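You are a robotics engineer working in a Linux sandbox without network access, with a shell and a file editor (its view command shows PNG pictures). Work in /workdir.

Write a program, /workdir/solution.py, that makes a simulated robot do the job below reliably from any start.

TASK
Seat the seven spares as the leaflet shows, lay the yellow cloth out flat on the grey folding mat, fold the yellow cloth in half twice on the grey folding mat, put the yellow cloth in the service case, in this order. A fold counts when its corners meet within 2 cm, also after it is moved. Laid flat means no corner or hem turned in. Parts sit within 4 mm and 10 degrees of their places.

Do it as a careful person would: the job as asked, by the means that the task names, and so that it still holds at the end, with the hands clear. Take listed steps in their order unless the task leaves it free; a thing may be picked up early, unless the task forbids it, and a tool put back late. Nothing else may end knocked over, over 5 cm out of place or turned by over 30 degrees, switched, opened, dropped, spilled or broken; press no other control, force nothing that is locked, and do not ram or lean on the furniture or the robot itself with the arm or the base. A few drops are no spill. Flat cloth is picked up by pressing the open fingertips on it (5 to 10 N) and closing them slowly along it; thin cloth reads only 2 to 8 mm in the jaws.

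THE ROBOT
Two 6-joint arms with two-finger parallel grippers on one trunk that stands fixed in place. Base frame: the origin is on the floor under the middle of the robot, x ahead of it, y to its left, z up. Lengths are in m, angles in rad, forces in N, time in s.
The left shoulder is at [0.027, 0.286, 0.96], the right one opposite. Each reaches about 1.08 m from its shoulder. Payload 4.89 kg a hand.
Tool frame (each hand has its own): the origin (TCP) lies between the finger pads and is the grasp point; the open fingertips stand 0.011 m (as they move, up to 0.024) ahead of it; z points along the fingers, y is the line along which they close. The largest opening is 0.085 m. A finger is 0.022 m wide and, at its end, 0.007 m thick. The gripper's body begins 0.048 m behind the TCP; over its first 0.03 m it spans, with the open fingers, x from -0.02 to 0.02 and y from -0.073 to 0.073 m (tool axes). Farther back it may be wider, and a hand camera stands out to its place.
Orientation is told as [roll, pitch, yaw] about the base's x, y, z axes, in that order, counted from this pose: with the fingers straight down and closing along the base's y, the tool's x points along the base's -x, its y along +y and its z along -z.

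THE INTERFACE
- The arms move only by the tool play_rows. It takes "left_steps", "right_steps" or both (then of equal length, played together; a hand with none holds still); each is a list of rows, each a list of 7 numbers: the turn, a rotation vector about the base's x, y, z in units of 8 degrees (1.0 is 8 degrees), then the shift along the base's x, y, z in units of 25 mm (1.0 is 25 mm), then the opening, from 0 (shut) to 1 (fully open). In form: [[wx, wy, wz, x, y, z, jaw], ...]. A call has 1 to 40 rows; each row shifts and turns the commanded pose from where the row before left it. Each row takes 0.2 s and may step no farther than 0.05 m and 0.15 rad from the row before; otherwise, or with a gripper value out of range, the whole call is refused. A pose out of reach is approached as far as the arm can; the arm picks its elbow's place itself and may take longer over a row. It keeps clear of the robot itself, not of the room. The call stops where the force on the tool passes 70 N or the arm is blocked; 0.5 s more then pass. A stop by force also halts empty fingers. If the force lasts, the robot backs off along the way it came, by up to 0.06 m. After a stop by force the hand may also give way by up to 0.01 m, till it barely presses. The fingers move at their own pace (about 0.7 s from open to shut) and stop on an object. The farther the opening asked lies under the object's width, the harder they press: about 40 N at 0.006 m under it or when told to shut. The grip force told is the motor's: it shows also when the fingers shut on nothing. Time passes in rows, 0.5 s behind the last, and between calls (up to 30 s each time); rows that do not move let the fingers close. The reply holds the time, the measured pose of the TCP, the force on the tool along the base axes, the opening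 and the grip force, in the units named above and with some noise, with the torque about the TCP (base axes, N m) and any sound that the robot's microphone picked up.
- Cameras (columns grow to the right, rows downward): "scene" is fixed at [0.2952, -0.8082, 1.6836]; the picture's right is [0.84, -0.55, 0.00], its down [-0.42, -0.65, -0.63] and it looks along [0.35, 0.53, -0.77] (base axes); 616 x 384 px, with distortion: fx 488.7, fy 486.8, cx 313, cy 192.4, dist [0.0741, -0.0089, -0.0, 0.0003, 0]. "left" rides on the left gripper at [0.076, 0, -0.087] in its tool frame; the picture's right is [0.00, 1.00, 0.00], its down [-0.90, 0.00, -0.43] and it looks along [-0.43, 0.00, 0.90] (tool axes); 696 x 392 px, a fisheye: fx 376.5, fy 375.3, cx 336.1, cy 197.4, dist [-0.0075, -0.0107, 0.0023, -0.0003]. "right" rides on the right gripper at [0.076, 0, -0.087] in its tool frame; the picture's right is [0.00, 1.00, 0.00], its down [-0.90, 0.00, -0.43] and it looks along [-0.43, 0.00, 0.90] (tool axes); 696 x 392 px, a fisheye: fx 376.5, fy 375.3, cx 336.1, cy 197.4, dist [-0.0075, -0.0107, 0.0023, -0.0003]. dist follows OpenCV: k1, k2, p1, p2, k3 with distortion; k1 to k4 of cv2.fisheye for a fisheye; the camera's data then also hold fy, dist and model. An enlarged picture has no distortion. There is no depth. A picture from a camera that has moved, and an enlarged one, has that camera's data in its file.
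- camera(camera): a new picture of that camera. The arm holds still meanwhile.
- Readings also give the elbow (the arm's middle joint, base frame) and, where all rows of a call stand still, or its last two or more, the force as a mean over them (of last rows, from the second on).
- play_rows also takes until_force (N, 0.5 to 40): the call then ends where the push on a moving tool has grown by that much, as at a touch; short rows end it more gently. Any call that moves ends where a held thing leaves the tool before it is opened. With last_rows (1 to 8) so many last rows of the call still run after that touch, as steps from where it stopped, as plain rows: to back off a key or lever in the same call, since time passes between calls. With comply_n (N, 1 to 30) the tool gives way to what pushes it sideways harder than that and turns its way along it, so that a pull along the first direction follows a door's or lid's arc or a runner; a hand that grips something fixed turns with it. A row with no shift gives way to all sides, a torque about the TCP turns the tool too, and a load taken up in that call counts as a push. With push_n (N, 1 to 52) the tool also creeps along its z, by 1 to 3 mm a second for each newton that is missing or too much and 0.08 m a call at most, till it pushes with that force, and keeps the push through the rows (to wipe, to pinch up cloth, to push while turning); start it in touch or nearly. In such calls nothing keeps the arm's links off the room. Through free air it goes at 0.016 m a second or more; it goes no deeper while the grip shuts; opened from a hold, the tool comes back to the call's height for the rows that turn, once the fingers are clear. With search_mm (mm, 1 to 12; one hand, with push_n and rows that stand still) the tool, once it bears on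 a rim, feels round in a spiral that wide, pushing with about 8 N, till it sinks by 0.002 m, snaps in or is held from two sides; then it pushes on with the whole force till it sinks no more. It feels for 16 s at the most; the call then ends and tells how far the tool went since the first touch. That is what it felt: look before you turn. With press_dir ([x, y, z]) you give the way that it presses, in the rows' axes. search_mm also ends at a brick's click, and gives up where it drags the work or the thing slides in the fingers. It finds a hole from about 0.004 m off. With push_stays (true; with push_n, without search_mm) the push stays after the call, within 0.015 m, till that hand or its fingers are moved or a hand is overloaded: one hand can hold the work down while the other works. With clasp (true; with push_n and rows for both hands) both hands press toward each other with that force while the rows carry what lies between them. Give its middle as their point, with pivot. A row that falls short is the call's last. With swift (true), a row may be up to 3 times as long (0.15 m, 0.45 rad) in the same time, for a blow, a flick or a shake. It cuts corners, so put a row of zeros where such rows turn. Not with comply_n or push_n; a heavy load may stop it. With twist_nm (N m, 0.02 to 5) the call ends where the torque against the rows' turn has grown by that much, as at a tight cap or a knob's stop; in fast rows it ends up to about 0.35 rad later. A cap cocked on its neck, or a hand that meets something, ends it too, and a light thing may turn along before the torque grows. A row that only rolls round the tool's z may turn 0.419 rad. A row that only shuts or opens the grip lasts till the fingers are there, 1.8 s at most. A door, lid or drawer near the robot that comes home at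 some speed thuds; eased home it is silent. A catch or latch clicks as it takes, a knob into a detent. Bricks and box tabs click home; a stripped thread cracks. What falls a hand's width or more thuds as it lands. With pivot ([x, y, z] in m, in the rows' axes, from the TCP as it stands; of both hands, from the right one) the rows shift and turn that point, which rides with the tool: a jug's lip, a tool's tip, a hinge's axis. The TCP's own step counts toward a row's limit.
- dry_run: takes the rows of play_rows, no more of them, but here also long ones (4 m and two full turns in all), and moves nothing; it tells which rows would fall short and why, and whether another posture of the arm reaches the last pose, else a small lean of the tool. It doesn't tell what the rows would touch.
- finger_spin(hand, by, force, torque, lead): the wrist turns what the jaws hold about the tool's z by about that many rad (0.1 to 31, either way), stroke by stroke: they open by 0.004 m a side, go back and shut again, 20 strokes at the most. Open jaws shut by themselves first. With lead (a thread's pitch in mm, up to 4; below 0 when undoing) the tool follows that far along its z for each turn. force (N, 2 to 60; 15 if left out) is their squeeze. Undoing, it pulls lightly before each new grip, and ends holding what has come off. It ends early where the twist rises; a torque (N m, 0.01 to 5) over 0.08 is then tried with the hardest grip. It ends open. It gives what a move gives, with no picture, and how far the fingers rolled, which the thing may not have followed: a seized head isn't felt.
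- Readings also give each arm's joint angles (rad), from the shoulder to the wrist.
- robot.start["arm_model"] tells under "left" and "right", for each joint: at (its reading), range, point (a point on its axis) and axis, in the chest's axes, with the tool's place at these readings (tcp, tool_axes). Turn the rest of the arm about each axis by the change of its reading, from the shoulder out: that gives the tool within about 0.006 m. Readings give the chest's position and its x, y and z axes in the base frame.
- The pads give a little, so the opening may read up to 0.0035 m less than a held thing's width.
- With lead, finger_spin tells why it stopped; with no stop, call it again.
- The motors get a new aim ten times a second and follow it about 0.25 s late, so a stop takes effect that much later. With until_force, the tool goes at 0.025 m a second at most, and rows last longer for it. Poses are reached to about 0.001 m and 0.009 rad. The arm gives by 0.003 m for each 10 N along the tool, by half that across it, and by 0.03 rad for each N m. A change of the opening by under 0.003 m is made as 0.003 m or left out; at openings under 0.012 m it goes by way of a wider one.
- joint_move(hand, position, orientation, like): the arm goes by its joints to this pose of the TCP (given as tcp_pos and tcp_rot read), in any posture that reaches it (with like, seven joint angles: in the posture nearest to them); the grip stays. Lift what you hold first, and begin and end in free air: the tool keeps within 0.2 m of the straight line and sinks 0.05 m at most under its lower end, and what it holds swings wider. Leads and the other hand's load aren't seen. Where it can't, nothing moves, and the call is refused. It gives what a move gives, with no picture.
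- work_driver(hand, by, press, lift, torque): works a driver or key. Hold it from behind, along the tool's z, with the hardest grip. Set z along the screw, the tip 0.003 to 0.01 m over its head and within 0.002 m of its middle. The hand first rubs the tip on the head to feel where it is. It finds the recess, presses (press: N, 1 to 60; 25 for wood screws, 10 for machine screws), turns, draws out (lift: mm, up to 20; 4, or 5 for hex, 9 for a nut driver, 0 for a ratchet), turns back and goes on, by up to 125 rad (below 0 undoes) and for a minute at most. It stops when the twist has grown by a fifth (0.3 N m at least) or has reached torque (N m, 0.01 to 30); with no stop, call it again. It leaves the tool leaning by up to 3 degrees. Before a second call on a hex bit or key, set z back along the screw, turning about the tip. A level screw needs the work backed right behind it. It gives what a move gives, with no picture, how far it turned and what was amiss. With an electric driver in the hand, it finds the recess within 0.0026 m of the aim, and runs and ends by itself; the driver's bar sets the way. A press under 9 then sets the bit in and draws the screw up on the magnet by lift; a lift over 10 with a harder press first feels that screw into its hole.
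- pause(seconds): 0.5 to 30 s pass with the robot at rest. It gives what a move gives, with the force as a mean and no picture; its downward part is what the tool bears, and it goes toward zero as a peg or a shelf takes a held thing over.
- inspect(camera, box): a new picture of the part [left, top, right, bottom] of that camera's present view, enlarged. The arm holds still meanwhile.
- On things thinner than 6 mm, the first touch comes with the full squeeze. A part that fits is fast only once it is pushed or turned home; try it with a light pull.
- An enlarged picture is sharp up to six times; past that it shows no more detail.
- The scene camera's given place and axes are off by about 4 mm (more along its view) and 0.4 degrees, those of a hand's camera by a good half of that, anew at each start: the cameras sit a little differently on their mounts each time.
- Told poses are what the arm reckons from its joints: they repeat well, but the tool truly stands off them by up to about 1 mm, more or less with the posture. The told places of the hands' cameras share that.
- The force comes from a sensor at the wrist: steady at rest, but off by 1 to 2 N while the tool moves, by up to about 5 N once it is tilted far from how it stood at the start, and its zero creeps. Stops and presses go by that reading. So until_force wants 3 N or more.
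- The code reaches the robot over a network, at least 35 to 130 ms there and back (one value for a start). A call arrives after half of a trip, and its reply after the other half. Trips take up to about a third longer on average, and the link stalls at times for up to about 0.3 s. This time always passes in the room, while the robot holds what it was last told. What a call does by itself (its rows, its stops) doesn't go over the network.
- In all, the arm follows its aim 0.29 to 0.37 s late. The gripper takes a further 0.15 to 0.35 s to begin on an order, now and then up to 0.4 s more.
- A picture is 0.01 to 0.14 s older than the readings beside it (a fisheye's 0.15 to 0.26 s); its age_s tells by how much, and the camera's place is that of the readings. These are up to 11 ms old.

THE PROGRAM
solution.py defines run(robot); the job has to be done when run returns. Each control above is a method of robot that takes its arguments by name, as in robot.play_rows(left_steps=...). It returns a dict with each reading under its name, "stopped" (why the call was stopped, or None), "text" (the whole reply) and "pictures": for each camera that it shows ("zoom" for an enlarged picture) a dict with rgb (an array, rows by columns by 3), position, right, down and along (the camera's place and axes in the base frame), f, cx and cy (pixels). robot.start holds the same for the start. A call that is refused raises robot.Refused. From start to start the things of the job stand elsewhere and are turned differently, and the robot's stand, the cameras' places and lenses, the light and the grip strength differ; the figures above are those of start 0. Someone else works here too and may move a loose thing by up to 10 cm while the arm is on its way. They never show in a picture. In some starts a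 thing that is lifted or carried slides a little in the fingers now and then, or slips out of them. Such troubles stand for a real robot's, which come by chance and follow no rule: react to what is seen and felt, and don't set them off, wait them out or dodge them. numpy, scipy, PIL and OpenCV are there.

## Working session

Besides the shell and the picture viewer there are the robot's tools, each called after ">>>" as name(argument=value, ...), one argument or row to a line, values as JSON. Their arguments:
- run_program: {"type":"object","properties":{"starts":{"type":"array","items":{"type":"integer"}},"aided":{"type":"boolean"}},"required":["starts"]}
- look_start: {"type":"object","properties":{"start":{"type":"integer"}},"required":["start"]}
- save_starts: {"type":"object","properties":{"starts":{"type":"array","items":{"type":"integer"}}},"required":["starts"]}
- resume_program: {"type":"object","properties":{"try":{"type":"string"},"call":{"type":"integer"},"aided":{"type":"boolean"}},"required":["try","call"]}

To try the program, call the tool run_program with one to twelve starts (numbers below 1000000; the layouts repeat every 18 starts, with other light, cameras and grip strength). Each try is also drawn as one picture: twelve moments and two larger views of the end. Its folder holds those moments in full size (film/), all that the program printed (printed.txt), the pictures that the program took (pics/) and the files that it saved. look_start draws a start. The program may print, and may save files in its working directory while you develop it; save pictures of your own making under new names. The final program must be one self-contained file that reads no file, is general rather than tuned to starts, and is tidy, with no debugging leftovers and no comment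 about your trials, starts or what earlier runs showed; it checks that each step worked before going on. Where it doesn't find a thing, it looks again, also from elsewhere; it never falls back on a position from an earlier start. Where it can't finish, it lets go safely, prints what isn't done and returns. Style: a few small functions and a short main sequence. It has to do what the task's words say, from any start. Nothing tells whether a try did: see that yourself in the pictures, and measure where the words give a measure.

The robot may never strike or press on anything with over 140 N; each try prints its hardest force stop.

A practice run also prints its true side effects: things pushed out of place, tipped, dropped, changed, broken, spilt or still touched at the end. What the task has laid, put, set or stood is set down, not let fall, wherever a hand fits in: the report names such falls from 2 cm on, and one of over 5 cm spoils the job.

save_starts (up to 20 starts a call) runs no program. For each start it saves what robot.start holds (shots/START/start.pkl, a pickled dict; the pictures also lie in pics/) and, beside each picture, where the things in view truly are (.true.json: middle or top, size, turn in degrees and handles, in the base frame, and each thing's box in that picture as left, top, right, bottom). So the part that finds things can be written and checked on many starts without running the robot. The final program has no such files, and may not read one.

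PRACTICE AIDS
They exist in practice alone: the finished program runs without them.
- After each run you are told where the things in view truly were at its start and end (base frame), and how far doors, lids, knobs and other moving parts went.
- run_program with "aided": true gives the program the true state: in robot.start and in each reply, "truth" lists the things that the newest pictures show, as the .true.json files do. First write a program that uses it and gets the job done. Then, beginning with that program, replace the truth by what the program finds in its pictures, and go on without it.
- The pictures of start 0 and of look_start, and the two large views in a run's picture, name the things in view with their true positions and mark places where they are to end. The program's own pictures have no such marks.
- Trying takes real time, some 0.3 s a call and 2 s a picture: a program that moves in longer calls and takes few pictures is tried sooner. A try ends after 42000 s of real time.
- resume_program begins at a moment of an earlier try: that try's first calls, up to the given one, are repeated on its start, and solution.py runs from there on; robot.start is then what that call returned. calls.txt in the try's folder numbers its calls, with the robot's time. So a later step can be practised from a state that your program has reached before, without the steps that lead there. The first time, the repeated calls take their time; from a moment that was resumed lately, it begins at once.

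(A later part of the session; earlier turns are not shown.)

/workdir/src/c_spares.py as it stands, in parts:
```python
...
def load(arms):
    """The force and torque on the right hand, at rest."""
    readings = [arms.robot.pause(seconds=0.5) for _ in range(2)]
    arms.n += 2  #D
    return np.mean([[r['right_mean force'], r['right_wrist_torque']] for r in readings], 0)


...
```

```bash
cd /workdir; python3 dev/stack.py 095; cat dev/stack.py; cat dev/stages.py; cat dev/tops.py
```

```text
095_start72 flat z {'nl': 0, 'nr': 1, 'fl': 5, 'fr': 0}
   f1  left top-bot [-27   8] z 5 2   right top-bot [ 5 13] z 2 9
   FOLD2 L1(  6,-36,z 3) L2(  1, -2,z 3) L3( -1,  2,z 8) L4(-17,  6,z11) max 48 (47)
095_start73 flat z {'nl': 0, 'nr': 1, 'fl': 0, 'fr': 3}
   f1  left top-bot [ 0 -2] z 12 13   right top-bot [-2 -1] z 1 4
   FOLD2 L1(-18, -1,z 0) L2(  0, -1,z 1) L3(  0,  1,z 6) L4( -6, -3,z 8) max 19 (18)
095_start74 flat z {'nl': 5, 'nr': 0, 'fl': 13, 'fr': 3}
   f1  left top-bot [2 8] z 0 16   right top-bot [0 1] z 0 1
   FOLD2 L1(-16,  8,z 1) L2( -2,  0,z 7) L3(  2,  0,z10) L4(-10,  4,z 8) max 20 (18)
   STOW  L1(-16,  9,z 2) L2( -1, -1,z 6) L3(  1,  1,z 8) L4(-14,  4,z 7) max 19 (18)
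095_start75 flat z {'nl': 0, 'nr': 0, 'fl': 12, 'fr': 8}
   f1  left top-bot [-5  2] z 0 17   right top-bot [ 3 -5] z 0 0
   FOLD2 L1(-14, -6,z 2) L2( -1, -2,z 9) L3(  1,  2,z13) L4( -4, 10,z13) max 21 (18)
   FIX   L1(-14, -6,z 0) L2(  0, -2,z 4) L3(  0,  2,z 7) L4( -6,  8,z 7) max 18 (17)
   STOW  L1(-16, -2,z 0) L2( -1,  0,z 7) L3(  1,  0,z10) L4(-11, 10,z11) max 19 (17)
095_start81 flat z {'nl': 0, 'nr': 0, 'fl': 7, 'fr': 5}
   f1  left top-bot [-3  3] z 0 6   right top-bot [2 1] z 6 7
   FOLD2 L1(-11, -4,z 0) L2( -3,  8,z 6) L3(  3, -8,z11) L4( -2, -6,z11) max 18 (16)
   STOW  L1(-24, 20,z 2) L2( -4,  8,z10) L3(  4, -8,z12) L4(  4,-12,z14) max 43 (41)
095_start85 flat z {'nl': 5, 'nr': 0, 'fl': 0, 'fr': 2}
   f1  left top-bot [-8 -2] z 0 4   right top-bot [-1  1] z 0 4
095_start85 flat z {'nl': 4, 'nr': 4, 'fl': 5, 'fr': 7}
   f1  left top-bot [-2 -3] z 0 14   right top-bot [ 1 12] z 0 7
   FOLD2 L1( -9, -4,z 0) L2( -1, -6,z 6) L3(  1,  6,z 2) L4( -9, -6,z13) max 19 (15)
   STOW  L1(-12,  0,z 0) L2( -2, -4,z 7) L3(  2,  4,z 7) L4(-22,-20,z10) max 33 (33)
095_start86 flat z {'nl': 0, 'nr': 4, 'fl': 5, 'fr': 0}
   f1  left top-bot [ 2 -2] z 0 5   right top-bot [1 6] z 4 6
   FOLD2 L1(-54, 77,z 5) L2(  0,  3,z 0) L3(  0, -3,z 0) L4(-43, 73,z 3) max 96 (96)
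   STOW  L1(-55, 70,z20) L2(  0,  4,z 0) L3(  0, -4,z 1) L4(-28, 44,z 4) max 94 (92)
095_start88 flat z {'nl': 5, 'nr': 3, 'fl': 7, 'fr': 6}
   f1  left top-bot [-4  3] z 2 7   right top-bot [-1  8] z 1 8
   FOLD2 L1( -8, -8,z 0) L2(  0,-10,z 0) L3(  0, 10,z 0) L4( -8,  3,z 9) max 20 (20)
   STOW  L1( -9, -8,z 0) L2(  0,-10,z 1) L3(  0, 10,z 0) L4( -6,  4,z11) max 20 (20)
095_start89 flat z {'nl': 0, 'nr': 0, 'fl': 6, 'fr': 0}
   f1  left top-bot [25  0] z 0 0   right top-bot [ 1 -5] z 3 3
   FOLD2 L1(-43,-13,z 7) L2(  5,-12,z 0) L3( -5, 12,z 6) L4(-17,  3,z 3) max 48 (48)
   STOW  L1(-19,  0,z 0) L2(  4,-14,z 0) L3( -4, 14,z 3) L4(-15, 12,z 4) max 32 (32)
"""per-layer corner offsets after FOLD1 / FOLD2 / STOW: (along, lateral, z) in mm"""
import sys, glob, re, numpy as np
def corners_before(L, i):
    for l in L[i::-1]:
        m = re.search(r'(\[\[.*\]\])', l)
        if m and l.startswith('   cloth'): return np.array(eval(m.group(1))) * 1000
for run in sys.argv[1:]:
  for r in sorted(glob.glob('runs/%s_start*' % run)):
    try: L = open(r + '/log.txt').read().split('\n')
    except: continue
    order = None
    for i, l in enumerate(L):
        tag = l.split(' ')[0]
        if tag not in ('FLAT', 'FOLD1', 'FOLD2', 'STOW', 'START', 'FIX'): continue
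        C = corners_before(L, i)
        if C is None: continue
        d = np.linalg.norm(C[:, None] - C, axis=-1)
        if tag == 'FLAT' or (tag == 'START' and np.sort(d[0])[1] > 150):
            # fold 1: right half (y small) ends at the bottom or top?
            m = C.mean(0); k = {n: int(np.argmax((C - m)[:, :2] @ v)) for n, v in dict(nl=(-1, 1), nr=(-1, -1), fl=(1, 1), fr=(1, -1)).items()}
            flat = k; print(r[5:], 'flat z', {n: int(C[j, 2] - 743) for n, j in k.items()})
            order = None; continue
        if tag == 'FOLD1' or (tag == 'START' and d.max() > 150):
            left = np.argsort(-C[:, 1])[:2]; right = np.argsort(-C[:, 1])[2:]
            # the flat cloth's left half ends as the bottom layer
            try: bot = {flat['nl'], flat['fl']}
            except NameError: bot = {left[C[left, 2].argmin()], right[C[right, 2].argmin()]}
            lb = [j for j in left if j in bot]; rb = [j for j in right if j in bot]
            if len(lb) != 1 or len(rb) != 1: print('  ??', C); continue
            lb, rb = lb[0], rb[0]; lt = [j for j in left if j != lb][0]; rt = [j for j in right if j != rb][0]
            order = [lt, lb, rb, rt]
            print('   f1  left top-bot', (C[lt] - C[lb])[:2].round().astype(int), 'z', int(C[lb, 2] - 743), int(C[lt, 2] - 743), '  right top-bot', (C[rt] - C[rb])[:2].round().astype(int), 'z', int(C[rb, 2] - 743), int(C[rt, 2] - 743))
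            continue
        if order is None: order = list(np.argsort(C[:, 2]))
        if tag in ('STOW', 'FIX') and 87 < int(run) < 95: C = np.c_[C[:, 1], -C[:, 0], C[:, 2]]
        m = C[order[1:3]].mean(0); z0 = 745 if tag == 'STOW' else 743
        print('   %-5s' % tag, ' '.join('L%d(%3d,%3d,z%2d)' % (n + 1, *(C[j] - m)[:2].round(), C[j, 2] - z0) for n, j in enumerate(order)), 'max %d (%d)' % (d.max(), np.linalg.norm((C[:, None] - C)[..., :2], axis=-1).max()))
import sys, glob, re, cv2, numpy as np
sys.path.insert(0,'dev'); from sheet import sheet
run, size = sys.argv[1], int(sys.argv[2]); ims=[]
for s in sys.argv[3:]:
    r='runs/%s_start%s'%(run,s); L=open(r+'/log.txt').read().split('\n')
    tops=sorted(glob.glob(r+'/sv_*_left.jpg')+glob.glob(r+'/sv_*_right.jpg'), key=lambda x:int(x.split('sv_')[1].split('_')[0]))
    num=lambda x:int(x.split('sv_')[1].split('_')[0])
    row=[]
    for tag in 'FLAT','FOLD1','FOLD2','STOW':
        l=[l for l in L if l.startswith(tag)]
        if not l: row.append(np.zeros((size,size,3),np.uint8)); continue
        n=int(l[0].split()[-2]); x=[t for t in tops if num(t)<=n][-1]
        im=cv2.imread(x)
        if tag in('FOLD2','STOW'): im=im[150:550,150:550]
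        im=cv2.resize(im,(size,size),interpolation=cv2.INTER_AREA); cv2.putText(im,'%s %s:%d'%(tag,s,n),(3,18),0,0.6,(255,255,255),2); row.append(im)
    ims+=row
sheet(ims,4,size)
import sys, glob, cv2, numpy as np
sys.path.insert(0,'dev'); from sheet import sheet
run, size = sys.argv[1], int(sys.argv[2]); ims=[]
for a in sys.argv[3:]:
    s, *r = a.split(':'); lo, hi = (int(r[0]), int(r[1])) if r else (0, 9999)
    for x in sorted(glob.glob('runs/%s_start%s/sv_*_left.jpg'%(run,s))+glob.glob('runs/%s_start%s/sv_*_right.jpg'%(run,s))):
        n=int(x.split('sv_')[1][:3])
        if lo<=n<=hi:
            im=cv2.resize(cv2.imread(x),(size,size),interpolation=cv2.INTER_AREA); cv2.putText(im,'%s:%d'%(s,n),(3,18),0,0.6,(255,255,255),2); ims.append(im)
sheet(ims,1800//size,size)
```

```bash
cd /workdir; sed -n 50,75p runs/095_start89/log.txt | grep -v "   cloth" | cut -c1-330; sed -n 145,160p runs/095_start89/calls.txt | cut -c1-200; python3 dev/tops.py 095 200 77 79 80
```

```text
112  194s( 518) taut     right p=[0.3709 0.0455 1.0802] a=[90.  0. -0.] w=0.0024 F=[-0.4  2.3  0. ] g=35
   span 0.188
116  206s( 576) laid     left  p=[0.62   0.2352 0.8373] a=[-90.  -0.   0.] w=0.0849 F=[-0.3  0.2  0.8] g=0
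116  206s( 576) laid     right p=[0.6214 0.0472 0.8363] a=[90. -0. -0.] w=0.0852 F=[-0.5 -0.6 -0.7] g=0
   flaws [([0.639, 0.089], -1, 46), ([0.641, 0.014], -43, 27), ([0.64, 0.279], 46, 19)] sides [0.264  0.264  0.2842 0.2792] diag [0.391 0.381]
   visit right [0.6405 0.0139] -43 27 47 0.0
   visit right [0.6392 0.0893] -1 46 89 0.0
   visit left [0.64  0.279] 46 19 -44 0.0
   flaws [] sides [0.2685 0.267  0.277  0.2744] diag [0.386 0.383]
   heights [(-1, 0, 3), (6, 0, 4), (5, 6, 2), (-2, 0, 2)]
   visit right [ 0.3844 -0.0018] -131 -1 -41 0.0
   visit right [0.6494 0.0221] -42 6 48 0.5
   visit left [0.3646 0.2627] 139 -2 49 0.0
  STOPPED 153 stopped in row 5 (left hand): the force on the tool passed its limit at 116 N (the readings are from after the stop); the commanded pose is now the measured one
  STOPPED 154 stopped in row 1 (left hand): the force on the tool passed its limit at 102 N (the readings are from after the stop); the commanded pose is now the measured one
  SHORT 154 left [ 0.3774  0.2515  0.8204 48.8707 -0.2865  0.5157  0.    ] [0.3785 0.2513 0.7684] [48.816   0.      0.1146] ["left joints allow a turn about the tool's z of: [4.014, -2.094]", 'stops so far: 2, the hardest at 116 N', 'stopped in row 1 (left hand): the force on the tool passed its limit at 102 N (the readings are 
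   flaws [] sides [0.2687 0.2678 0.2767 0.2738] diag [0.385 0.384]
   heights [(-2, 0, 3), (-5, 0, 4), (4, 6, 2), (-1, 0, 2)]
   flaws [] sides [0.2687 0.2678 0.2767 0.2738] diag [0.385 0.384]
FLAT 160 308
   GAPS [265, 262, 267, 272, 376, 377] 2d [265, 262, 267, 271, 376, 377] z [0. 0. 0. 6.] 0.97
164  325s( 797) gathered left  p=[0.6329 0.147  0.7843] a=[ 3. -0.  0.] w=0.0024 F=[ 0.1 -0.1  0.1] g=35
164  325s( 797) gathered right p=[0.3825 0.1311 0.7831] a=[ 3. -0.  0.] w=0.0024 F=[ 0.4  0.1 -0.5] g=34
145 277.4 s play_rows
146 281.4 s play_rows
147 283.9 s play_rows
148 287.1 s play_rows
149 288.4 s play_rows
150 291.4 s play_rows
151 294.1 s play_rows
152 296.2 s play_rows
153 297.8 s play_rows
154 298.7 s play_rows
155 302.0 s play_rows
156 303.1 s pause
157 303.1 s inspect
158 306.8 s play_rows
159 307.9 s pause
160 308.1 s inspect
```

View /tmp/a.png

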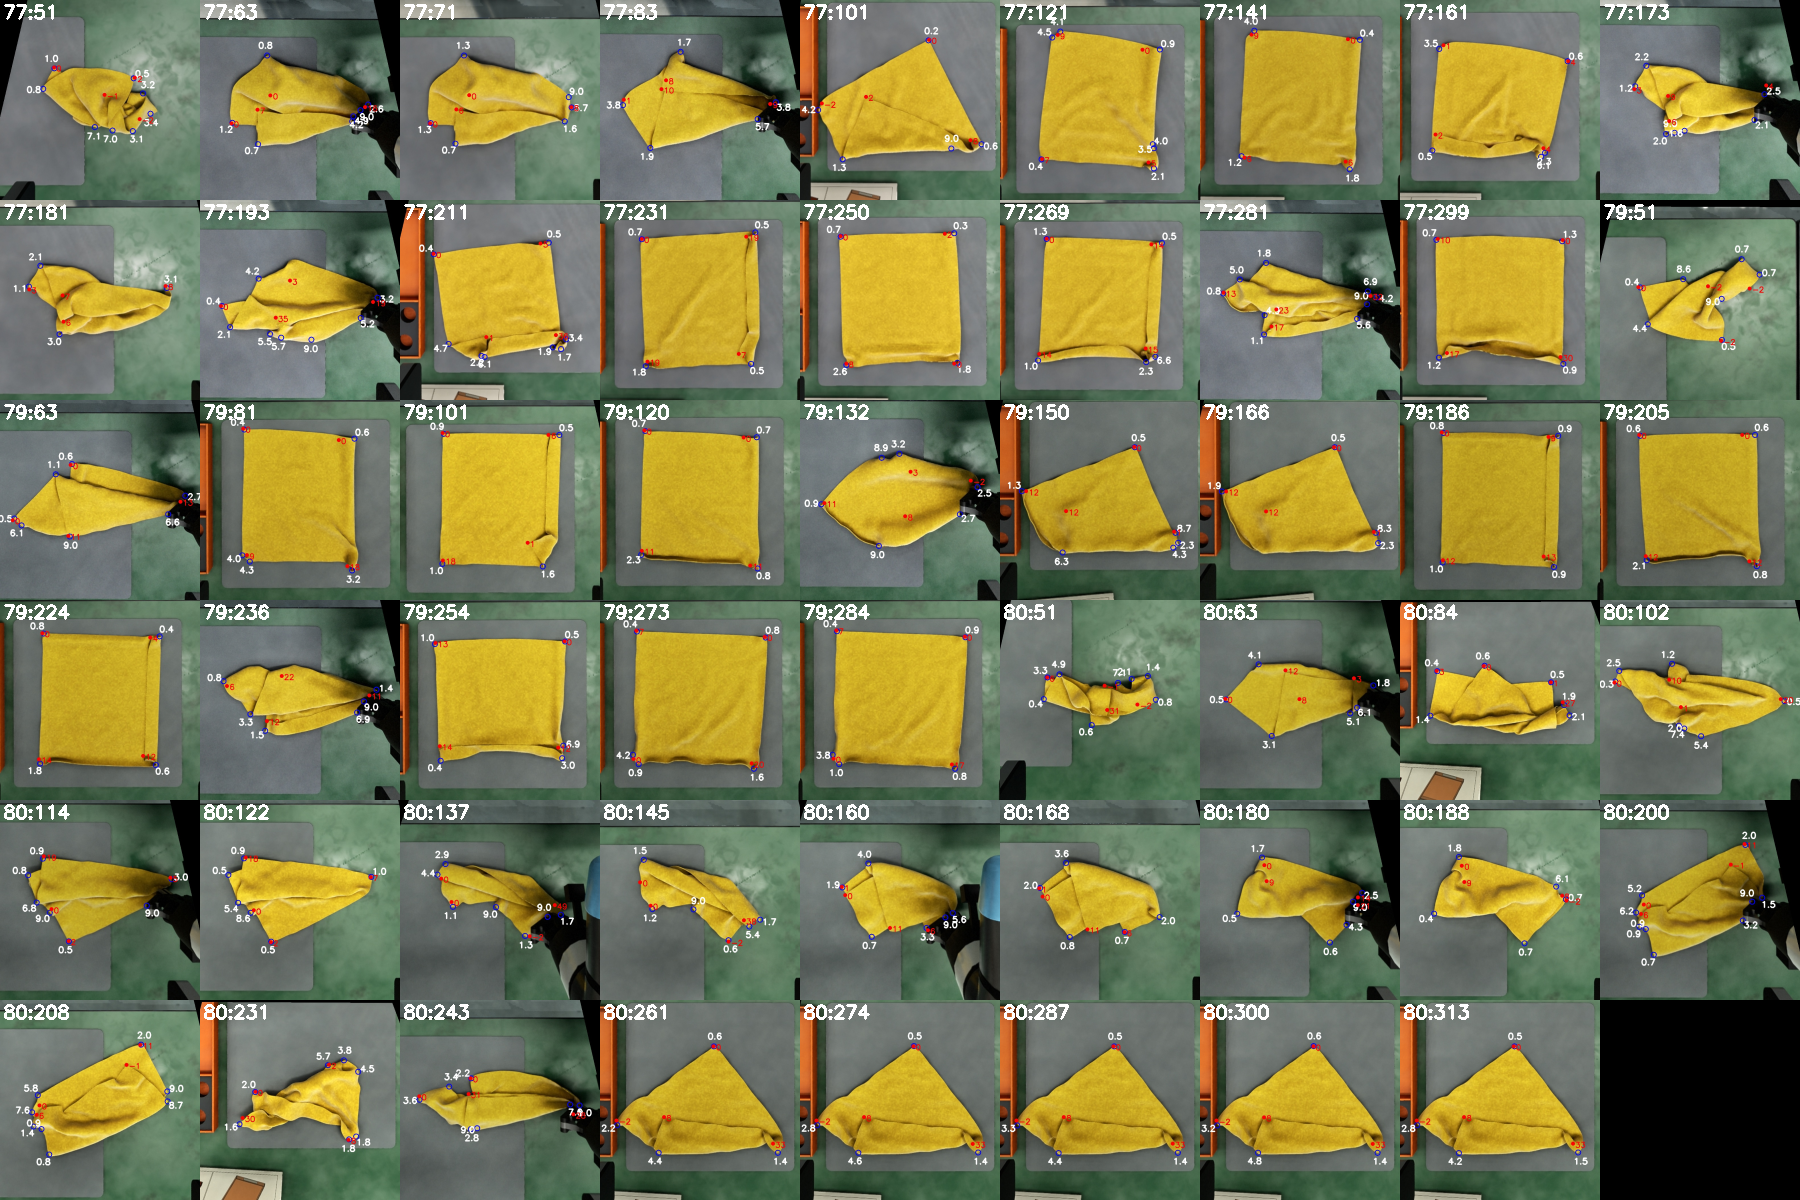

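```bash
cd /workdir; ls dev src; ls runs | sed 's/_start.*//' | uniq -c | tr '\n' ' '; echo; for r in runs/087_start* runs/095_start*; do echo $r; grep "heights\|visit\|^FLAT" $r/log.txt | awk '{ if ($1=="visit") printf(" v(%s,%s)", $(NF-3), $(NF-2)); else print "\n   " $0 }' | cut -c1-200 | grep -v '^$'; done | head -150
```

```text
dev:
cal0.py
cal1.py
col.py
corner.py
e1.py
e2.py
e3.py
e4.py
e5.py
e6.py
e7.py
e8.py
e9.py
env.py
flat1.py
flat2.py
hang.py
lib0.py
lib1.py
lib2.py
pin.py
prof.py
rim.py
see.py
sheet.py
sl.py
sp.py
stack.py
stages.py
state.py
sum.py
t1.py
t10.py
t11.py
t2.py
t3.py
t4.py
t5.py
t6.py
t7.py
t8.py
t9.py
tail.py
tops.py
vis0.py
zs.py

src:
a_base.py
b_see.py
c_spares.py
d_see.py
e_flat.py
f_fold.py
m_cal.py
m_cloth.py
m_drop.py
m_flat.py
m_spares.py
m_t1.py
m_t2.py
m_t3.py
m_u1.py
m_u2.py
m_u3.py
m_u4.py
m_v1.py
m_v2.py
m_v3.py
m_v4.py
m_w1.py
m_w2.py
m_w3.py
m_w4.py
m_w5.py
m_w6.py
m_x1.py
m_x2.py
m_x3.py
m_x4.py
m_x5.py
m_y1.py
m_y2.py
m_y3.py
m_y4.py
m_y5.py
m_z1.py
m_z2.py
m_z3.py
m_z4.py
m_z5.py
state.py
x_dev.py
x_prim.py
x_u.py
x_v.py
x_w.py
      1 002       1 003       1 004       4 005       4 006       6 007       1 008       6 009       8 010       1 011       1 012       1 013      12 014       7 015       4 016       4 017       8 018       6 019       5 020       8 021       4 022       5 023       5 024       1 025       1 026       1 027       1 028       1 029       1 030      10 031       1 032       1 033       1 034       1 035       1 036       1 037       1 038       1 039      10 040       1 041       1 042       1 043       6 044       1 045       1 046       1 047       1 048       1 049       1 050       1 051       1 052       1 053       1 054       1 055       1 056       1 057       1 058       1 059       1 060       1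 061       1 062       1 063       1 064       1 065       1 066       1 067       1 068       1 069      12 070       1 071      12 072       1 073       1 074       1 075       1 076       1 077       1 078       1 079       1 080      12 081       1 082       1 083       1 084       1 085       1 086      12 087       1 088       1 089       1 090       1 091       1 092       1 093       1 094      12 095 
runs/087_start54
 v(-42,36) v(139,31) v(-87,49) v(-43,80) v(-43,37) v(1,20) v(45,21)
      heights [(1, 3, 2), (-1, 0, 2), (8, 12, 2), (-2, 0, 2)]
 v(44,8) v(-45,35) v(0,27) v(0,16) v(45,22)
      heights [(0, 1, 2), (6, 10, 1), (2, 5, 2), (0, 0, 3)]
 v(-45,6)
      heights [(0, 1, 2), (3, 5, 0), (2, 5, 3), (-2, 0, 3)]
   FLAT 306 634
runs/087_start55
 v(-45,18) v(-1,16) v(-1,15) v(-1,13)
      heights [(2, 4, 1), (9, 11, 3), (2, 5, 2), (2, 3, 1)]
 v(-45,9)
      heights [(1, 4, 1), (8, 10, 3), (2, 5, 2), (0, 3, 1)]
 v(-45,8)
   FLAT 205 430
runs/087_start56
 v(-48,20) v(-3,22) v(-3,19) v(42,29) v(132,47) v(-51,21) v(-7,18) v(-7,12) v(39,64) v(-45,24) v(0,21) v(0,20) v(0,18) v(135,25)
      heights [(-1, 2, 3), (4, 6, 2), (10, 13, 1), (6, 4, 2)]
 v(46,10) v(134,6)
      heights [(-1, 2, 3), (4, 6, 3), (3, 5, 1), (0, 0, 2)]
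   FLAT 226 491
runs/087_start57
 v(-137,23) v(-47,19) v(-2,17) v(-2,13)
      heights [(-2, 0, 1), (8, 9, 2), (3, 4, 2), (0, 0, 2)]
 v(-46,8)
      heights [(-2, 0, 1), (3, 4, 1), (3, 4, 3), (0, 0, 2)]
   FLAT 156 302
runs/087_start58
 v(-141,17) v(-47,39) v(2,14) v(2,16) v(41,67) v(127,28) v(-41,28) v(49,20) v(139,48)
runs/087_start59
 v(-48,33) v(-138,34)
      heights [(12, 15, 4), (4, 5, 3), (8, 10, 1), (1, 0, 2)]
 v(-138,12) v(41,8)
      heights [(1, 1, 3), (3, 5, 2), (-1, 0, 1), (0, 0, 2)]
   FLAT 157 295
runs/087_start61
 v(-49,34) v(42,17)
      heights [(-2, 0, 1), (6, 10, 2), (2, 5, 2), (3, 7, 1)]
 v(-48,6)
      heights [(-2, 0, 0), (5, 8, 3), (2, 5, 2), (3, 7, 1)]
 v(-48,5)
   FLAT 137 272
runs/087_start62
 v(-3,21) v(-86,35) v(-45,47) v(-4,12) v(-137,19) v(43,21)
      heights [(-1, 0, 1), (6, 8, 2), (3, 5, 2), (2, 3, 1)]
 v(-46,6)
      heights [(0, 0, 2), (4, 4, 2), (4, 5, 2), (3, 3, 2)]
   FLAT 242 500
runs/087_start64
 v(-50,40) v(39,58) v(39,19)
      heights [(0, 0, 1), (12, 14, 2), (7, 9, 3), (-1, 0, 2)]
 v(-50,12) v(38,7)
      heights [(-1, 0, 0), (-1, 0, 3), (6, 9, 2), (-1, 0, 3)]
 v(38,6)
   FLAT 250 499
runs/087_start67
 v(-45,18) v(134,39)
      heights [(-1, 0, 2), (6, 8, 1), (10, 12, 3), (12, 12, 3)]
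 v(-45,6) v(45,10) v(135,12)
      heights [(-2, 0, 2), (0, 4, 1), (4, 6, 3), (-1, 0, 2)]
   FLAT 136 257
runs/087_start68
 v(-88,39) v(-88,36)
      heights [(3, 6, 2), (-1, 0, 5), (12, 18, 3), (-1, 0, 1)]
 v(45,12)
      heights [(3, 6, 2), (-1, 0, 5), (-5, 0, 2), (0, 0, 1)]
   FLAT 183 350
runs/087_start71
 v(-44,28) v(0,13) v(0,13)
      heights [(-3, 0, 3), (4, 8, 1), (-5, 0, 1), (2, 0, 3)]
   FLAT 176 326
runs/095_start72
 v(45,34) v(-40,37) v(138,24)
      heights [(-1, 1, 4), (-2, 0, 3), (10, 12, 1), (5, 0, 1)]
 v(-131,-1) v(-41,-2) v(49,10) v(139,5)
      heights [(-1, 1, 4), (-1, 0, 3), (4, 5, 1), (5, 0, 2)]
 v(139,5)
   FLAT 270 534
      heights [(16, 3, 164), (11, 3, 113), (7, 8, 2), (5, 11, 113)]
runs/095_start73
 v(0,14) v(0,13)
      heights [(1, 1, 1), (10, 13, 1), (0, 2, 3), (0, 0, 2)]
 v(-135,1) v(-44,10) v(45,0) v(136,0)
      heights [(-1, 1, 0), (1, 3, 2), (-2, 0, 3), (0, 0, 2)]
   FLAT 237 477
      heights [(7, 0, 179), (6, 8, 132), (4, 1, 2), (6, 0, 121)]
 v(-90,52) v(-47,34) v(42,56) v(-44,20) v(-1,18) v(-1,18) v(-1,15) v(136,19)
runs/095_start74
 v(-45,29) v(0,21) v(0,17) v(45,24) v(135,49)
      heights [(2, 4, 2), (5, 6, 6), (6, 10, 3), (9, 2, 1)]
 v(45,6) v(135,9) v(-44,19) v(1,14) v(1,13)
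      heights [(-2, 0, 3), (1, 3, 4), (2, 13, 7), (4, 5, 1)]
 v(-135,-2)
      heights [(-1, 0, 4), (1, 3, 5), (2, 13, 8), (4, 5, 1)]
   FLAT 190 386
      heights [(4, 1, 183), (7, 7, 131), (7, 7, 1), (16, 1, 122)]
runs/095_start75
 v(40,29)
      heights [(-2, 0, 2), (5, 8, 3), (11, 17, 1), (8, 11, 1)]
 v(-142,-2) v(39,11) v(129,8)
      heights [(-2, 0, 2), (4, 8, 2), (7, 13, 1), (0, 0, 1)]
 v(40,7)
   FLAT 269 542
      heights [(7, 2, 172), (13, 2, 121), (11, 13, 2), (10, 2, 114)]
 v(48,11)
      heights [(10, 0, 170), (13, 0, 120), (5, 7, 2), (6, 0, 114)]
runs/095_start77
runs/095_start79
 v(-2,16) v(-2,14)
runs/095_start80
runs/095_start81
 v(-137,30) v(-3,16) v(-3,13) v(-42,28) v(2,16)
      heights [(0, 1, 1), (12, 15, 1), (10, 12, 2), (0, 0, 2)]
 v(-134,0) v(-42,12) v(45,10) v(137,0)
      heights [(-1, 0, 0), (3, 5, 1), (5, 7, 2), (-1, 0, 2)]
   FLAT 272 555
      heights [(0, 0, 177), (4, 11, 136), (4, 6, 2), (1, 0, 123)]
runs/095_start85
 v(-42,35)
      heights [(-2, 0, 3), (0, 0, 2), (0, 0, 1), (2, 5, 1)]
 v(-132,-2) v(-42,0) v(47,0)
      heights [(-2, 0, 2), (1, 2, 1), (-1, 0, 1), (2, 5, 2)]
   FLAT 155 292
 v(-43,41) v(47,18) v(137,27)
      heights [(-2, 0, 2), (12, 13, 0), (-2, 0, 1), (4, 0, 4)]
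 v(-134,-2) v(-43,12) v(49,-2) v(-134,20) v(46,36)
      heights [(2, 4, 2), (7, 19, 8), (9, 11, 1), (3, 4, 2)]
 v(-44,7) v(46,9)
      heights [(2, 4, 2), (3, 7, 2), (4, 5, 0), (2, 4, 2)]
   FLAT 446 935
      heights [(14, 13, 172), (8, 6, 119), (0, 2, 1), (6, 0, 125)]
runs/095_start86
 v(-50,63) v(-50,18) v(-8,39) v(-8,15) v(-42,22) v(-176,13)
      heights [(2, 4, 2), (-2, 0, 4), (3, 5, 2), (1, 0, 1)]
 v(-42,-2) v(139,1)
      heights [(2, 4, 2), (-1, 0, 5), (4, 5, 3), (1, 0, 1)]
   FLAT 199 401
      heights [(12, 5, 180), (21, 0, 87), (3, 3, 3), (15, 5, 124)]
runs/095_start88
 v(-4,15) v(-45,23) v(43,19) v(-46,24) v(-1,14) v(-1,16) v(-1,16)
      heights [(1, 3, 3), (5, 6, 0), (5, 7, 2), (3, 5, 4)]
   FLAT 207 451
      heights [(16, 0, 168), (2, 0, 117), (-1, 0, 2), (18, 9, 123)]
runs/095_start89
 v(-43,27) v(-1,46) v(46,19)
      heights [(-1, 0, 3), (6, 0, 4), (5, 6, 2), (-2, 0, 2)]
 v(-131,-1) v(-42,6) v(139,-2)
      heights [(-2, 0, 3), (-5, 0, 4), (4, 6, 2), (-1, 0, 2)]
   FLAT 160 308
      heights [(10, 7, 141), (2, 0, 110), (2, 6, 2), (19, 7, 85)]
```

```bash
cd /workdir; cat src/b_see.py; sed -n 1,400p src/c_spares.py | grep -n "def \|^[A-Z_]* =" ; python3 - <<'E'
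import json,glob
for f in sorted(glob.glob('shots/0/pics/*scene*.true.json')+glob.glob('shots/0/*.true.json'))[:1]:
    d=json.load(open(f)); 
    for t in (d if isinstance(d,list) else d.get('things',d)): print(str(t)[:330])
E
ls shots shots/0 shots/0/pics; cat src/x_dev.py | head -60
```

```text
# ---------------------------------------------------------------- pictures

def trued(pic, mount):
    """The picture with its camera's place and axes corrected by mount (a turn and a shift)."""
    frame = np.array([pic['right'], pic['down'], pic['along']]).T
    right, down, ahead = (frame @ Rotation.from_rotvec(mount[:3]).as_matrix()).T
    return dict(pic, right=right, down=down, along=ahead, position=pic['position'] + frame @ mount[3:])


def project(pic, points):
    frame = np.array([pic['right'], pic['down'], pic['along']]).T
    x, y, z = np.moveaxis((np.asarray(points, float) - pic['position']) @ frame, -1, 0)
    if pic.get('model') == 'fisheye':
        r = np.hypot(x, y) + 1e-12
        angle = np.arctan2(r, z)
        scale = angle * np.polyval([*pic['dist'][::-1], 1], angle ** 2) / r
    else:
        scale = 1 / np.maximum(z, 1e-6)
    return np.stack([pic['cx'] + pic['f'] * x * scale, pic['cy'] + pic.get('fy', pic['f']) * y * scale], -1)


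def unproject(pic, pixel, z):
    """Where the ray through a pixel of an enlarged picture meets height z."""
    ray = (pixel - [pic['cx'], pic['cy']]) / pic['f'] @ np.array([pic['right'], pic['down']]) + pic['along']
    return pic['position'] + ray * (z - pic['position'][2]) / ray[2]


def sample(pic, places, z):
    """The colours at a grid of places (x, y) at height z, NaN where unseen."""
    u, v = np.moveaxis(project(pic, np.dstack([places, np.full(places.shape[:2], z)])), -1, 0).astype(np.float32)
    return cv2.remap(pic['rgb'].astype(np.float32), u, v, cv2.INTER_LINEAR, borderValue=(np.nan,) * 3)


def grid(mid, half, px):
    """Places px apart round mid: rows along x, columns along y."""
    n = round(half / px)
    return mid[:2] + np.dstack(np.mgrid[-n:n + 1, -n:n + 1]) * px


def blur(image, sigma):
    return cv2.GaussianBlur(image, (0, 0), sigma)


def paint(image, colour):
    """How surely each pixel has a colour, from 0 to 1."""
    red, green, blue = np.moveaxis(np.log(image + 12), -1, 0)
    a, b = red - green, blue - green
    grey = (0.2 - abs(a), 0.2 - abs(b), (a + b) / 2 + 0.13)
    margins = {'green': (-0.05 - a, -0.04 - b, a + 0.7), 'red': (a - 1.1,), 'blue': (-0.5 - a, b - 0.05),
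               'orange': (a - 0.08, 1 - a, -0.35 - b), 'brown': (a - 0.05, -0.25 - b),
               'amber': (a - 0.05, 0.6 - a, -0.85 - b), 'yellow': (a + 0.02, 0.45 - a, -0.6 - b),
               'pale': (0.18 - abs(a), b + 0.45, green - 5), 'grey': grey, 'dark': (*grey, 5.2 - green),
               'white': ((green - 5.22) / 6, 0.25 - abs(a)), 'black': ((4.5 - np.maximum(red, green)) / 18,)}[colour]
    return np.nan_to_num(np.clip(0.5 + 12 * np.min(margins, 0), 0, 1))


def edges(image):
    """Edge directions as complex numbers of twice their angle, about 1 long on a clear edge."""
    dx, dy = np.nan_to_num(np.gradient(np.atleast_3d(blur(np.log(image + 25), 1)), axis=(0, 1)))
    field = ((dx + 1j * dy) ** 2).sum(-1)
    return field / (2.5 * blur(abs(field), 3) + 0.002)


def foam_only(image):
    """One channel in which the foam's top stands out from both the dark walls and the orange floors of its pockets."""
    shade = image[..., 2:] - 0.55 * image[..., :1]
    return 100 * np.clip(shade / np.median(np.r_[shade[shade > 8], 25]), 0.4, 1.3)


def circle(radius, x=0, y=0):
    """Outlines are given in mm and kept as rows of (x, y, normal) in m."""
    out = along(np.arange(0, 360, 7.5)).T
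    return np.c_[([x, y] + radius * out) / 1000, out]


def stroke(a, b):
    dx, dy = unit(np.subtract(b, a))
    count = int(np.clip(norm(np.subtract(b, a)) / 2.5, 2, 14))
    return np.c_[np.linspace(a, b, count + 2)[1:-1] / 1000, np.tile([dy, -dx], (count, 1))]


def box(dx, dy, x=0, y=0):
    corners = np.array([[dx, dy], [-dx, dy], [-dx, -dy], [dx, -dy]]) + [x, y]
    return np.vstack([stroke(a, b) for a, b in zip(corners, np.roll(corners, -1, 0))])


def match(pics, marks, mid, reach, px, turns=(0,), floor=TABLE):
    """Scores for every turn and place near mid. A mark is (mm above floor, outline, 'edge', 'rim' or colour, weight)."""
    pad = int(max(norm(shape[:, :2]).max() for _, shape, _, _ in marks) / px) + 2
    half = round(reach / px)
    size = 2 * half + 1
    score, seen = np.zeros((len(turns), size, size), np.float32), np.zeros((size, size))
    for pic in pics:
        maps = {z: sample(pic, grid(mid, (half + pad) * px, px), floor + z / 1000) for z in {mark[0] for mark in marks}}
        fields = {}
        for z, shape, cue, weight in marks:
            if (z, cue) not in fields:
                image = foam_only(maps[z]) if cue == 'rim' else maps[z]
                fields[z, cue] = edges(image) if cue in ('edge', 'rim') else paint(image, cue)
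            field = fields[z, cue]
            for k, turn in enumerate(turns):
                cells = np.rint(turned(shape[:, :2], turn) / px).astype(int) + pad
                ways = (turned(shape[:, 2:], turn) @ [1, -1j]) ** 2 if np.iscomplexobj(field) else np.ones(len(shape))
                for (i, j), way in zip(cells, (ways * weight / len(shape)).tolist()):
                    score[k] += (field[i:i + size, j:j + size] * way).real
        seen += ~np.isnan(maps[z][pad:-pad, pad:-pad, 0])
    return score / np.maximum(seen, min(2, len(pics))) / sum(max(mark[3], 0) for mark in marks)


def locate(pics, marks, mid, reach, px, turns=(0,), floor=TABLE):
    """The best score near mid and its pose (x, y, turn)."""
    score = match(pics, marks, mid, reach, px, turns, floor)
    k, i, j = np.unravel_index(score.argmax(), score.shape)
    return score.max(), np.r_[mid[:2] + (np.array([i, j]) - round(reach / px)) * px, turns[k]]


def calibrate(pics, landmarks, pose, px):
    """How a camera truly sits on its hand, from a thing's landmarks (mark, place on it) in several views."""
    sightings = []
    for pic in pics:
        for mark, spot in landmarks:
            score, at = locate([pic], [mark], placed(spot, pose), 50 * px, px, (pose[2],))
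            z = TABLE + mark[0] / 1000
            if score > 0.3:
                sightings.append((pic, project(pic, [*at[:2], z]), z, spot))

    def misses(x):
        seen = [unproject(trued(pic, x[:6]), pixel, z)[:2] - placed(spot, x[6:]) for pic, pixel, z, spot in sightings]
        return np.r_[np.ravel(seen) / 0.0003, x[:3] / 0.004, x[3:6] / 0.0025]

    fit = least_squares(misses, np.r_[np.zeros(6), pose], loss='soft_l1', x_scale='jac')
    log('   calib', len(sightings), np.degrees(fit.x[:3]), fit.x[3:6] * 1000, fit.x[6:], np.median(abs(fit.fun)) * 0.3)  #D
    return fit.x[:6], fit.x[6:]
6:SPARES = {'filter': (0.012, 0.049, 0.024, 0.027), 'grease': (0.020, 0.045, 0.040, 0.024),
10:BANDS = {'filter': [(0, 8, 12, 'black'), (8, 41, 11.5, 'amber'), (41, 49, 12, 'black')],
16:LOOKS = {
33:def lying_looks(name):
51:POCKETS = [('filter', (122.5, -62), circle(13.4)), ('grease', (119.5, 0), circle(21.4)),
54:FOAM = [(19, shape + np.r_[spot, 0, 0] / 1000, 'rim', 1) for _, spot, shape in POCKETS]
55:CASE = [(22, box(152, 96), 'edge', 2), (10, box(70, 70, -59), 'orange', 1),
57:MAT = [(2, box(178, 178), 'edge', 1), (2, box(165, 165), 'grey', 1), (2, box(165, 165), 'green', -0.5),
59:LEAFLET = [(0, stroke((0, -210), (0, 210)), 'edge', 1), (10, stroke((4, -205), (4, 205)), 'pale', 1),
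66:def search(arms, hand, marks, name, near=None):
79:def find_mat(arms):
92:def pocket(k, case):
96:def foam_view(arms, case, height=0.17, yaw=0):
100:def sight_case(pic, case, filled=0):
109:def find_case(arms, filled=0, case=None):
120:def calibrate_on_case(arms, case):
127:def floor_at(places, scene):
134:def off_limits(places, scene):
141:def turns_of(name, state, step):
145:def spot_spares(arms, scene, mid, names, fallen=False):
170:def filter_heading(pics, pose, floor):
182:def examine(arms, scene, name, at):
204:def tries_at(at, failures):
208:def find_spare(arms, scene, name, guesses, failures):
222:DROP = []  #D
223:def grip_height(name, floor):
227:def obstacles(scene):
241:def clearance(at, yaw, opening, tips, scene):
251:def best_yaw(spare, gap, scene):
259:def holds(arms, name):
263:def let_go(arms, gap=0.01):
268:def lower(arms, at, z, **goal):
274:def pick(arms, spare, scene):
292:def carry(arms, to, yaw, scene, radius, below):
296:    def needed(via):
314:def load(arms):
321:def insert(arms, name, at):
346:def press_home(arms, name, at):
362:def seat(arms, spare, scene):
378:def fetch(arms, spare, scene, bench, tries):
{'name': 'oil bottle', 'centre': [0.934, -0.503, 0.782], 'size': [0.03, 0.03, 0.085], 'yaw': -118.0, 'tilt': 0, 'foot_top_z': [0.74, 0.825], 'box': [470, 224, 490, 252]}
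{'name': 'grease pot', 'centre': [0.675, -0.454, 0.762], 'size': [0.04, 0.04, 0.045], 'yaw': -106.0, 'tilt': 0, 'foot_top_z': [0.74, 0.785], 'box': [362, 267, 384, 294]}
{'name': 'filter cartridge', 'centre': [0.686, -0.575, 0.764], 'size': [0.024, 0.024, 0.049], 'yaw': 101.0, 'tilt': 0, 'foot_top_z': [0.74, 0.789], 'box': [408, 312, 423, 333]}
{'name': 'spare relay', 'centre': [0.744, -0.593, 0.762], 'size': [0.028, 0.028, 0.044], 'yaw': -172.0, 'tilt': 0, 'foot_top_z': [0.74, 0.784], 'box': [432, 303, 455, 329]}
{'name': 'shock absorber', 'centre': [0.751, -0.52, 0.77], 'size': [0.02, 0.02, 0.061], 'yaw': -180.0, 'tilt': 0, 'foot_top_z': [0.74, 0.801], 'box': [415, 274, 428, 295]}
{'name': 'suction cup', 'centre': [0.637, -0.559, 0.761], 'size': [0.03, 0.03, 0.043], 'yaw': 163.0, 'tilt': 0, 'foot_top_z': [0.74, 0.783], 'box': [381, 322, 397, 341]}
{'name': 'suction cup', 'centre': [0.776, -0.453, 0.761], 'size': [0.03, 0.03, 0.043], 'yaw': 144.0, 'tilt': 0, 'foot_top_z': [0.74, 0.783], 'box': [402, 250, 416, 269]}
{'name': 'yellow cloth', 'centre': [0.683, 0.315, 0.757], 'corners': [[0.703, 0.42, 0.754], [0.654, 0.404, 0.754], [0.639, 0.185, 0.741], [0.69, 0.181, 0.745]], 'top_z': 0.797, 'own_corners': [[0.713, 0.378, 0.741], [0.668, 0.319, 0.741], [0.639, 0.185, 0.741], [0.685, 0.328, 0.776]], 'lies_open': 0.21, 'box': [194, 65, 240, 122
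{'name': 'grey folding mat', 'top': [0.688, -0.007, 0.742], 'size': [0.356, 0.356], 'yaw': -90.0}
{'name': 'case', 'top': [0.611, -0.3, 0.744], 'size': [0.184, 0.184], 'yaw': -90.0}
shots:
0
1
10
11
12
13
14
15
16
17
2
3
4
5
6
7
8
9

shots/0:
pics
start.pkl

shots/0/pics:
000_left.json
000_left.png
000_left.true.json
000_right.json
000_right.png
000_right.true.json
000_scene.json
000_scene.png
000_scene.true.json


def truth_cloth(arms, hand='left'):
    r = arms.robot.camera(camera='scene'); arms.n += 1; arms.truth = r.get('truth')
    t = arms.thing('yellow cloth')[0]
    return np.array(t['own_corners']), t['lies_open']


def square(C):
    m = C.mean(0)
    return {k: C[np.argmax((C - m)[:, :2] @ v)] for k, v in dict(nl=(-1, 1), nr=(-1, -1), fl=(1, 1), fr=(1, -1)).items()}


def snap(arms, hand, at, r, tag):
    pic = arms.look(hand, at, r)
    cv2.imwrite('sv_%03d_%s.jpg' % (arms.n, tag), pic['rgb'][::-1, ::-1, ::-1])
    t = arms.thing('yellow cloth')
    if t: log('   snap', arms.n, tag, t[0]['lies_open'], t[0]['own_corners'])


def observe(arms, hand, at, yaw, dist=0.16, height=0.09, pitch=40):
    arms.go(hand, dict(p=[*(at[:2] - along(yaw) * dist), TABLE + height + 0.08], yaw=yaw, tilt=(pitch, 0), w=OPEN), dict(by=[0, 0, -0.08]))


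def topview(arms, mat, tag, side=True):
    arms.move({'right': dict(p=[mat[0] - 0.15, mat[1] - 0.36, 1.0], yaw=0), 'left': dict(w=OPEN, by=[0, 0, 0.1])})
    pic = arms.view('left', np.r_[mat[:2], MAT_TOP], 0.23, 0.36, 0, back=0.06)
    im = np.nan_to_num(sample(pic, grid(mat, 0.2, 0.0005), 0.744)).astype(np.uint8)[..., ::-1].copy()
    t = arms.thing('yellow cloth')[0]; C = np.array(t['own_corners'])
    for j, c in enumerate(C):
        q = ((c[:2] - mat[:2]) / 0.0005 + 400)[::-1].astype(int); cv2.circle(im, tuple(q), 4, (0, 0, 255), -1); cv2.putText(im, '%d' % round((c[2] - 0.743) * 1000), tuple(q + [6, -6]), 0, 0.8, (255, 0, 0), 2)
    cv2.imwrite('sv_%03d_%s.jpg' % (arms.n, tag), im)
    pickle.dump((pic, t, mat), open('sv_%03d_%s.pkl' % (arms.n, tag), 'wb'))
    log('   top', arms.n, tag, t['lies_open'], C.tolist(), 'sides', norm(C - np.roll(C, 1, 0)).round(3), 'diag', norm(C - np.roll(C, 2, 0))[:2].round(3))
    if side: sideview(arms, np.r_[C.mean(0)[:2], 0.75], tag)
    return C


def sideview(arms, p, tag, r=0.17):
    sc = arms.lens.get('scene')
    if sc is None: sc = arms.lens['scene'] = arms.robot.camera(camera='scene')['pictures']['scene']; arms.n += 1
    uv = project(sc, p); s = r / norm(p - sc['position']) * sc['f']
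    b = np.clip([uv[0] - s * 1.2, uv[1] - s * 1.2, uv[0] + s * 1.2, uv[1] + s * 1.2], 0, [616, 384, 616, 384])
    r = arms.robot.inspect(camera='scene', box=[int(v) for v in b]); arms.n += 1; arms.truth = r.get('truth')
    cv2.imwrite('sv_%03d_%s_s.jpg' % (arms.n, tag), r['pictures']['zoom']['rgb'][..., ::-1])
    log('   side', arms.n, tag, [t['own_corners'] for t in arms.thing('yellow cloth')])
MAT_TOP = TABLE + 0.002


def resumed(robot, state):
    arms = Arms(robot)
    mat, leaflet, case, mount = state
    arms.mount = {h: np.array(m) for h, m in mount.items()}
    return arms, SimpleNamespace(mat=np.array(mat), leaflet=np.array(leaflet), case=np.array(case), loose=[], filled=7)
```

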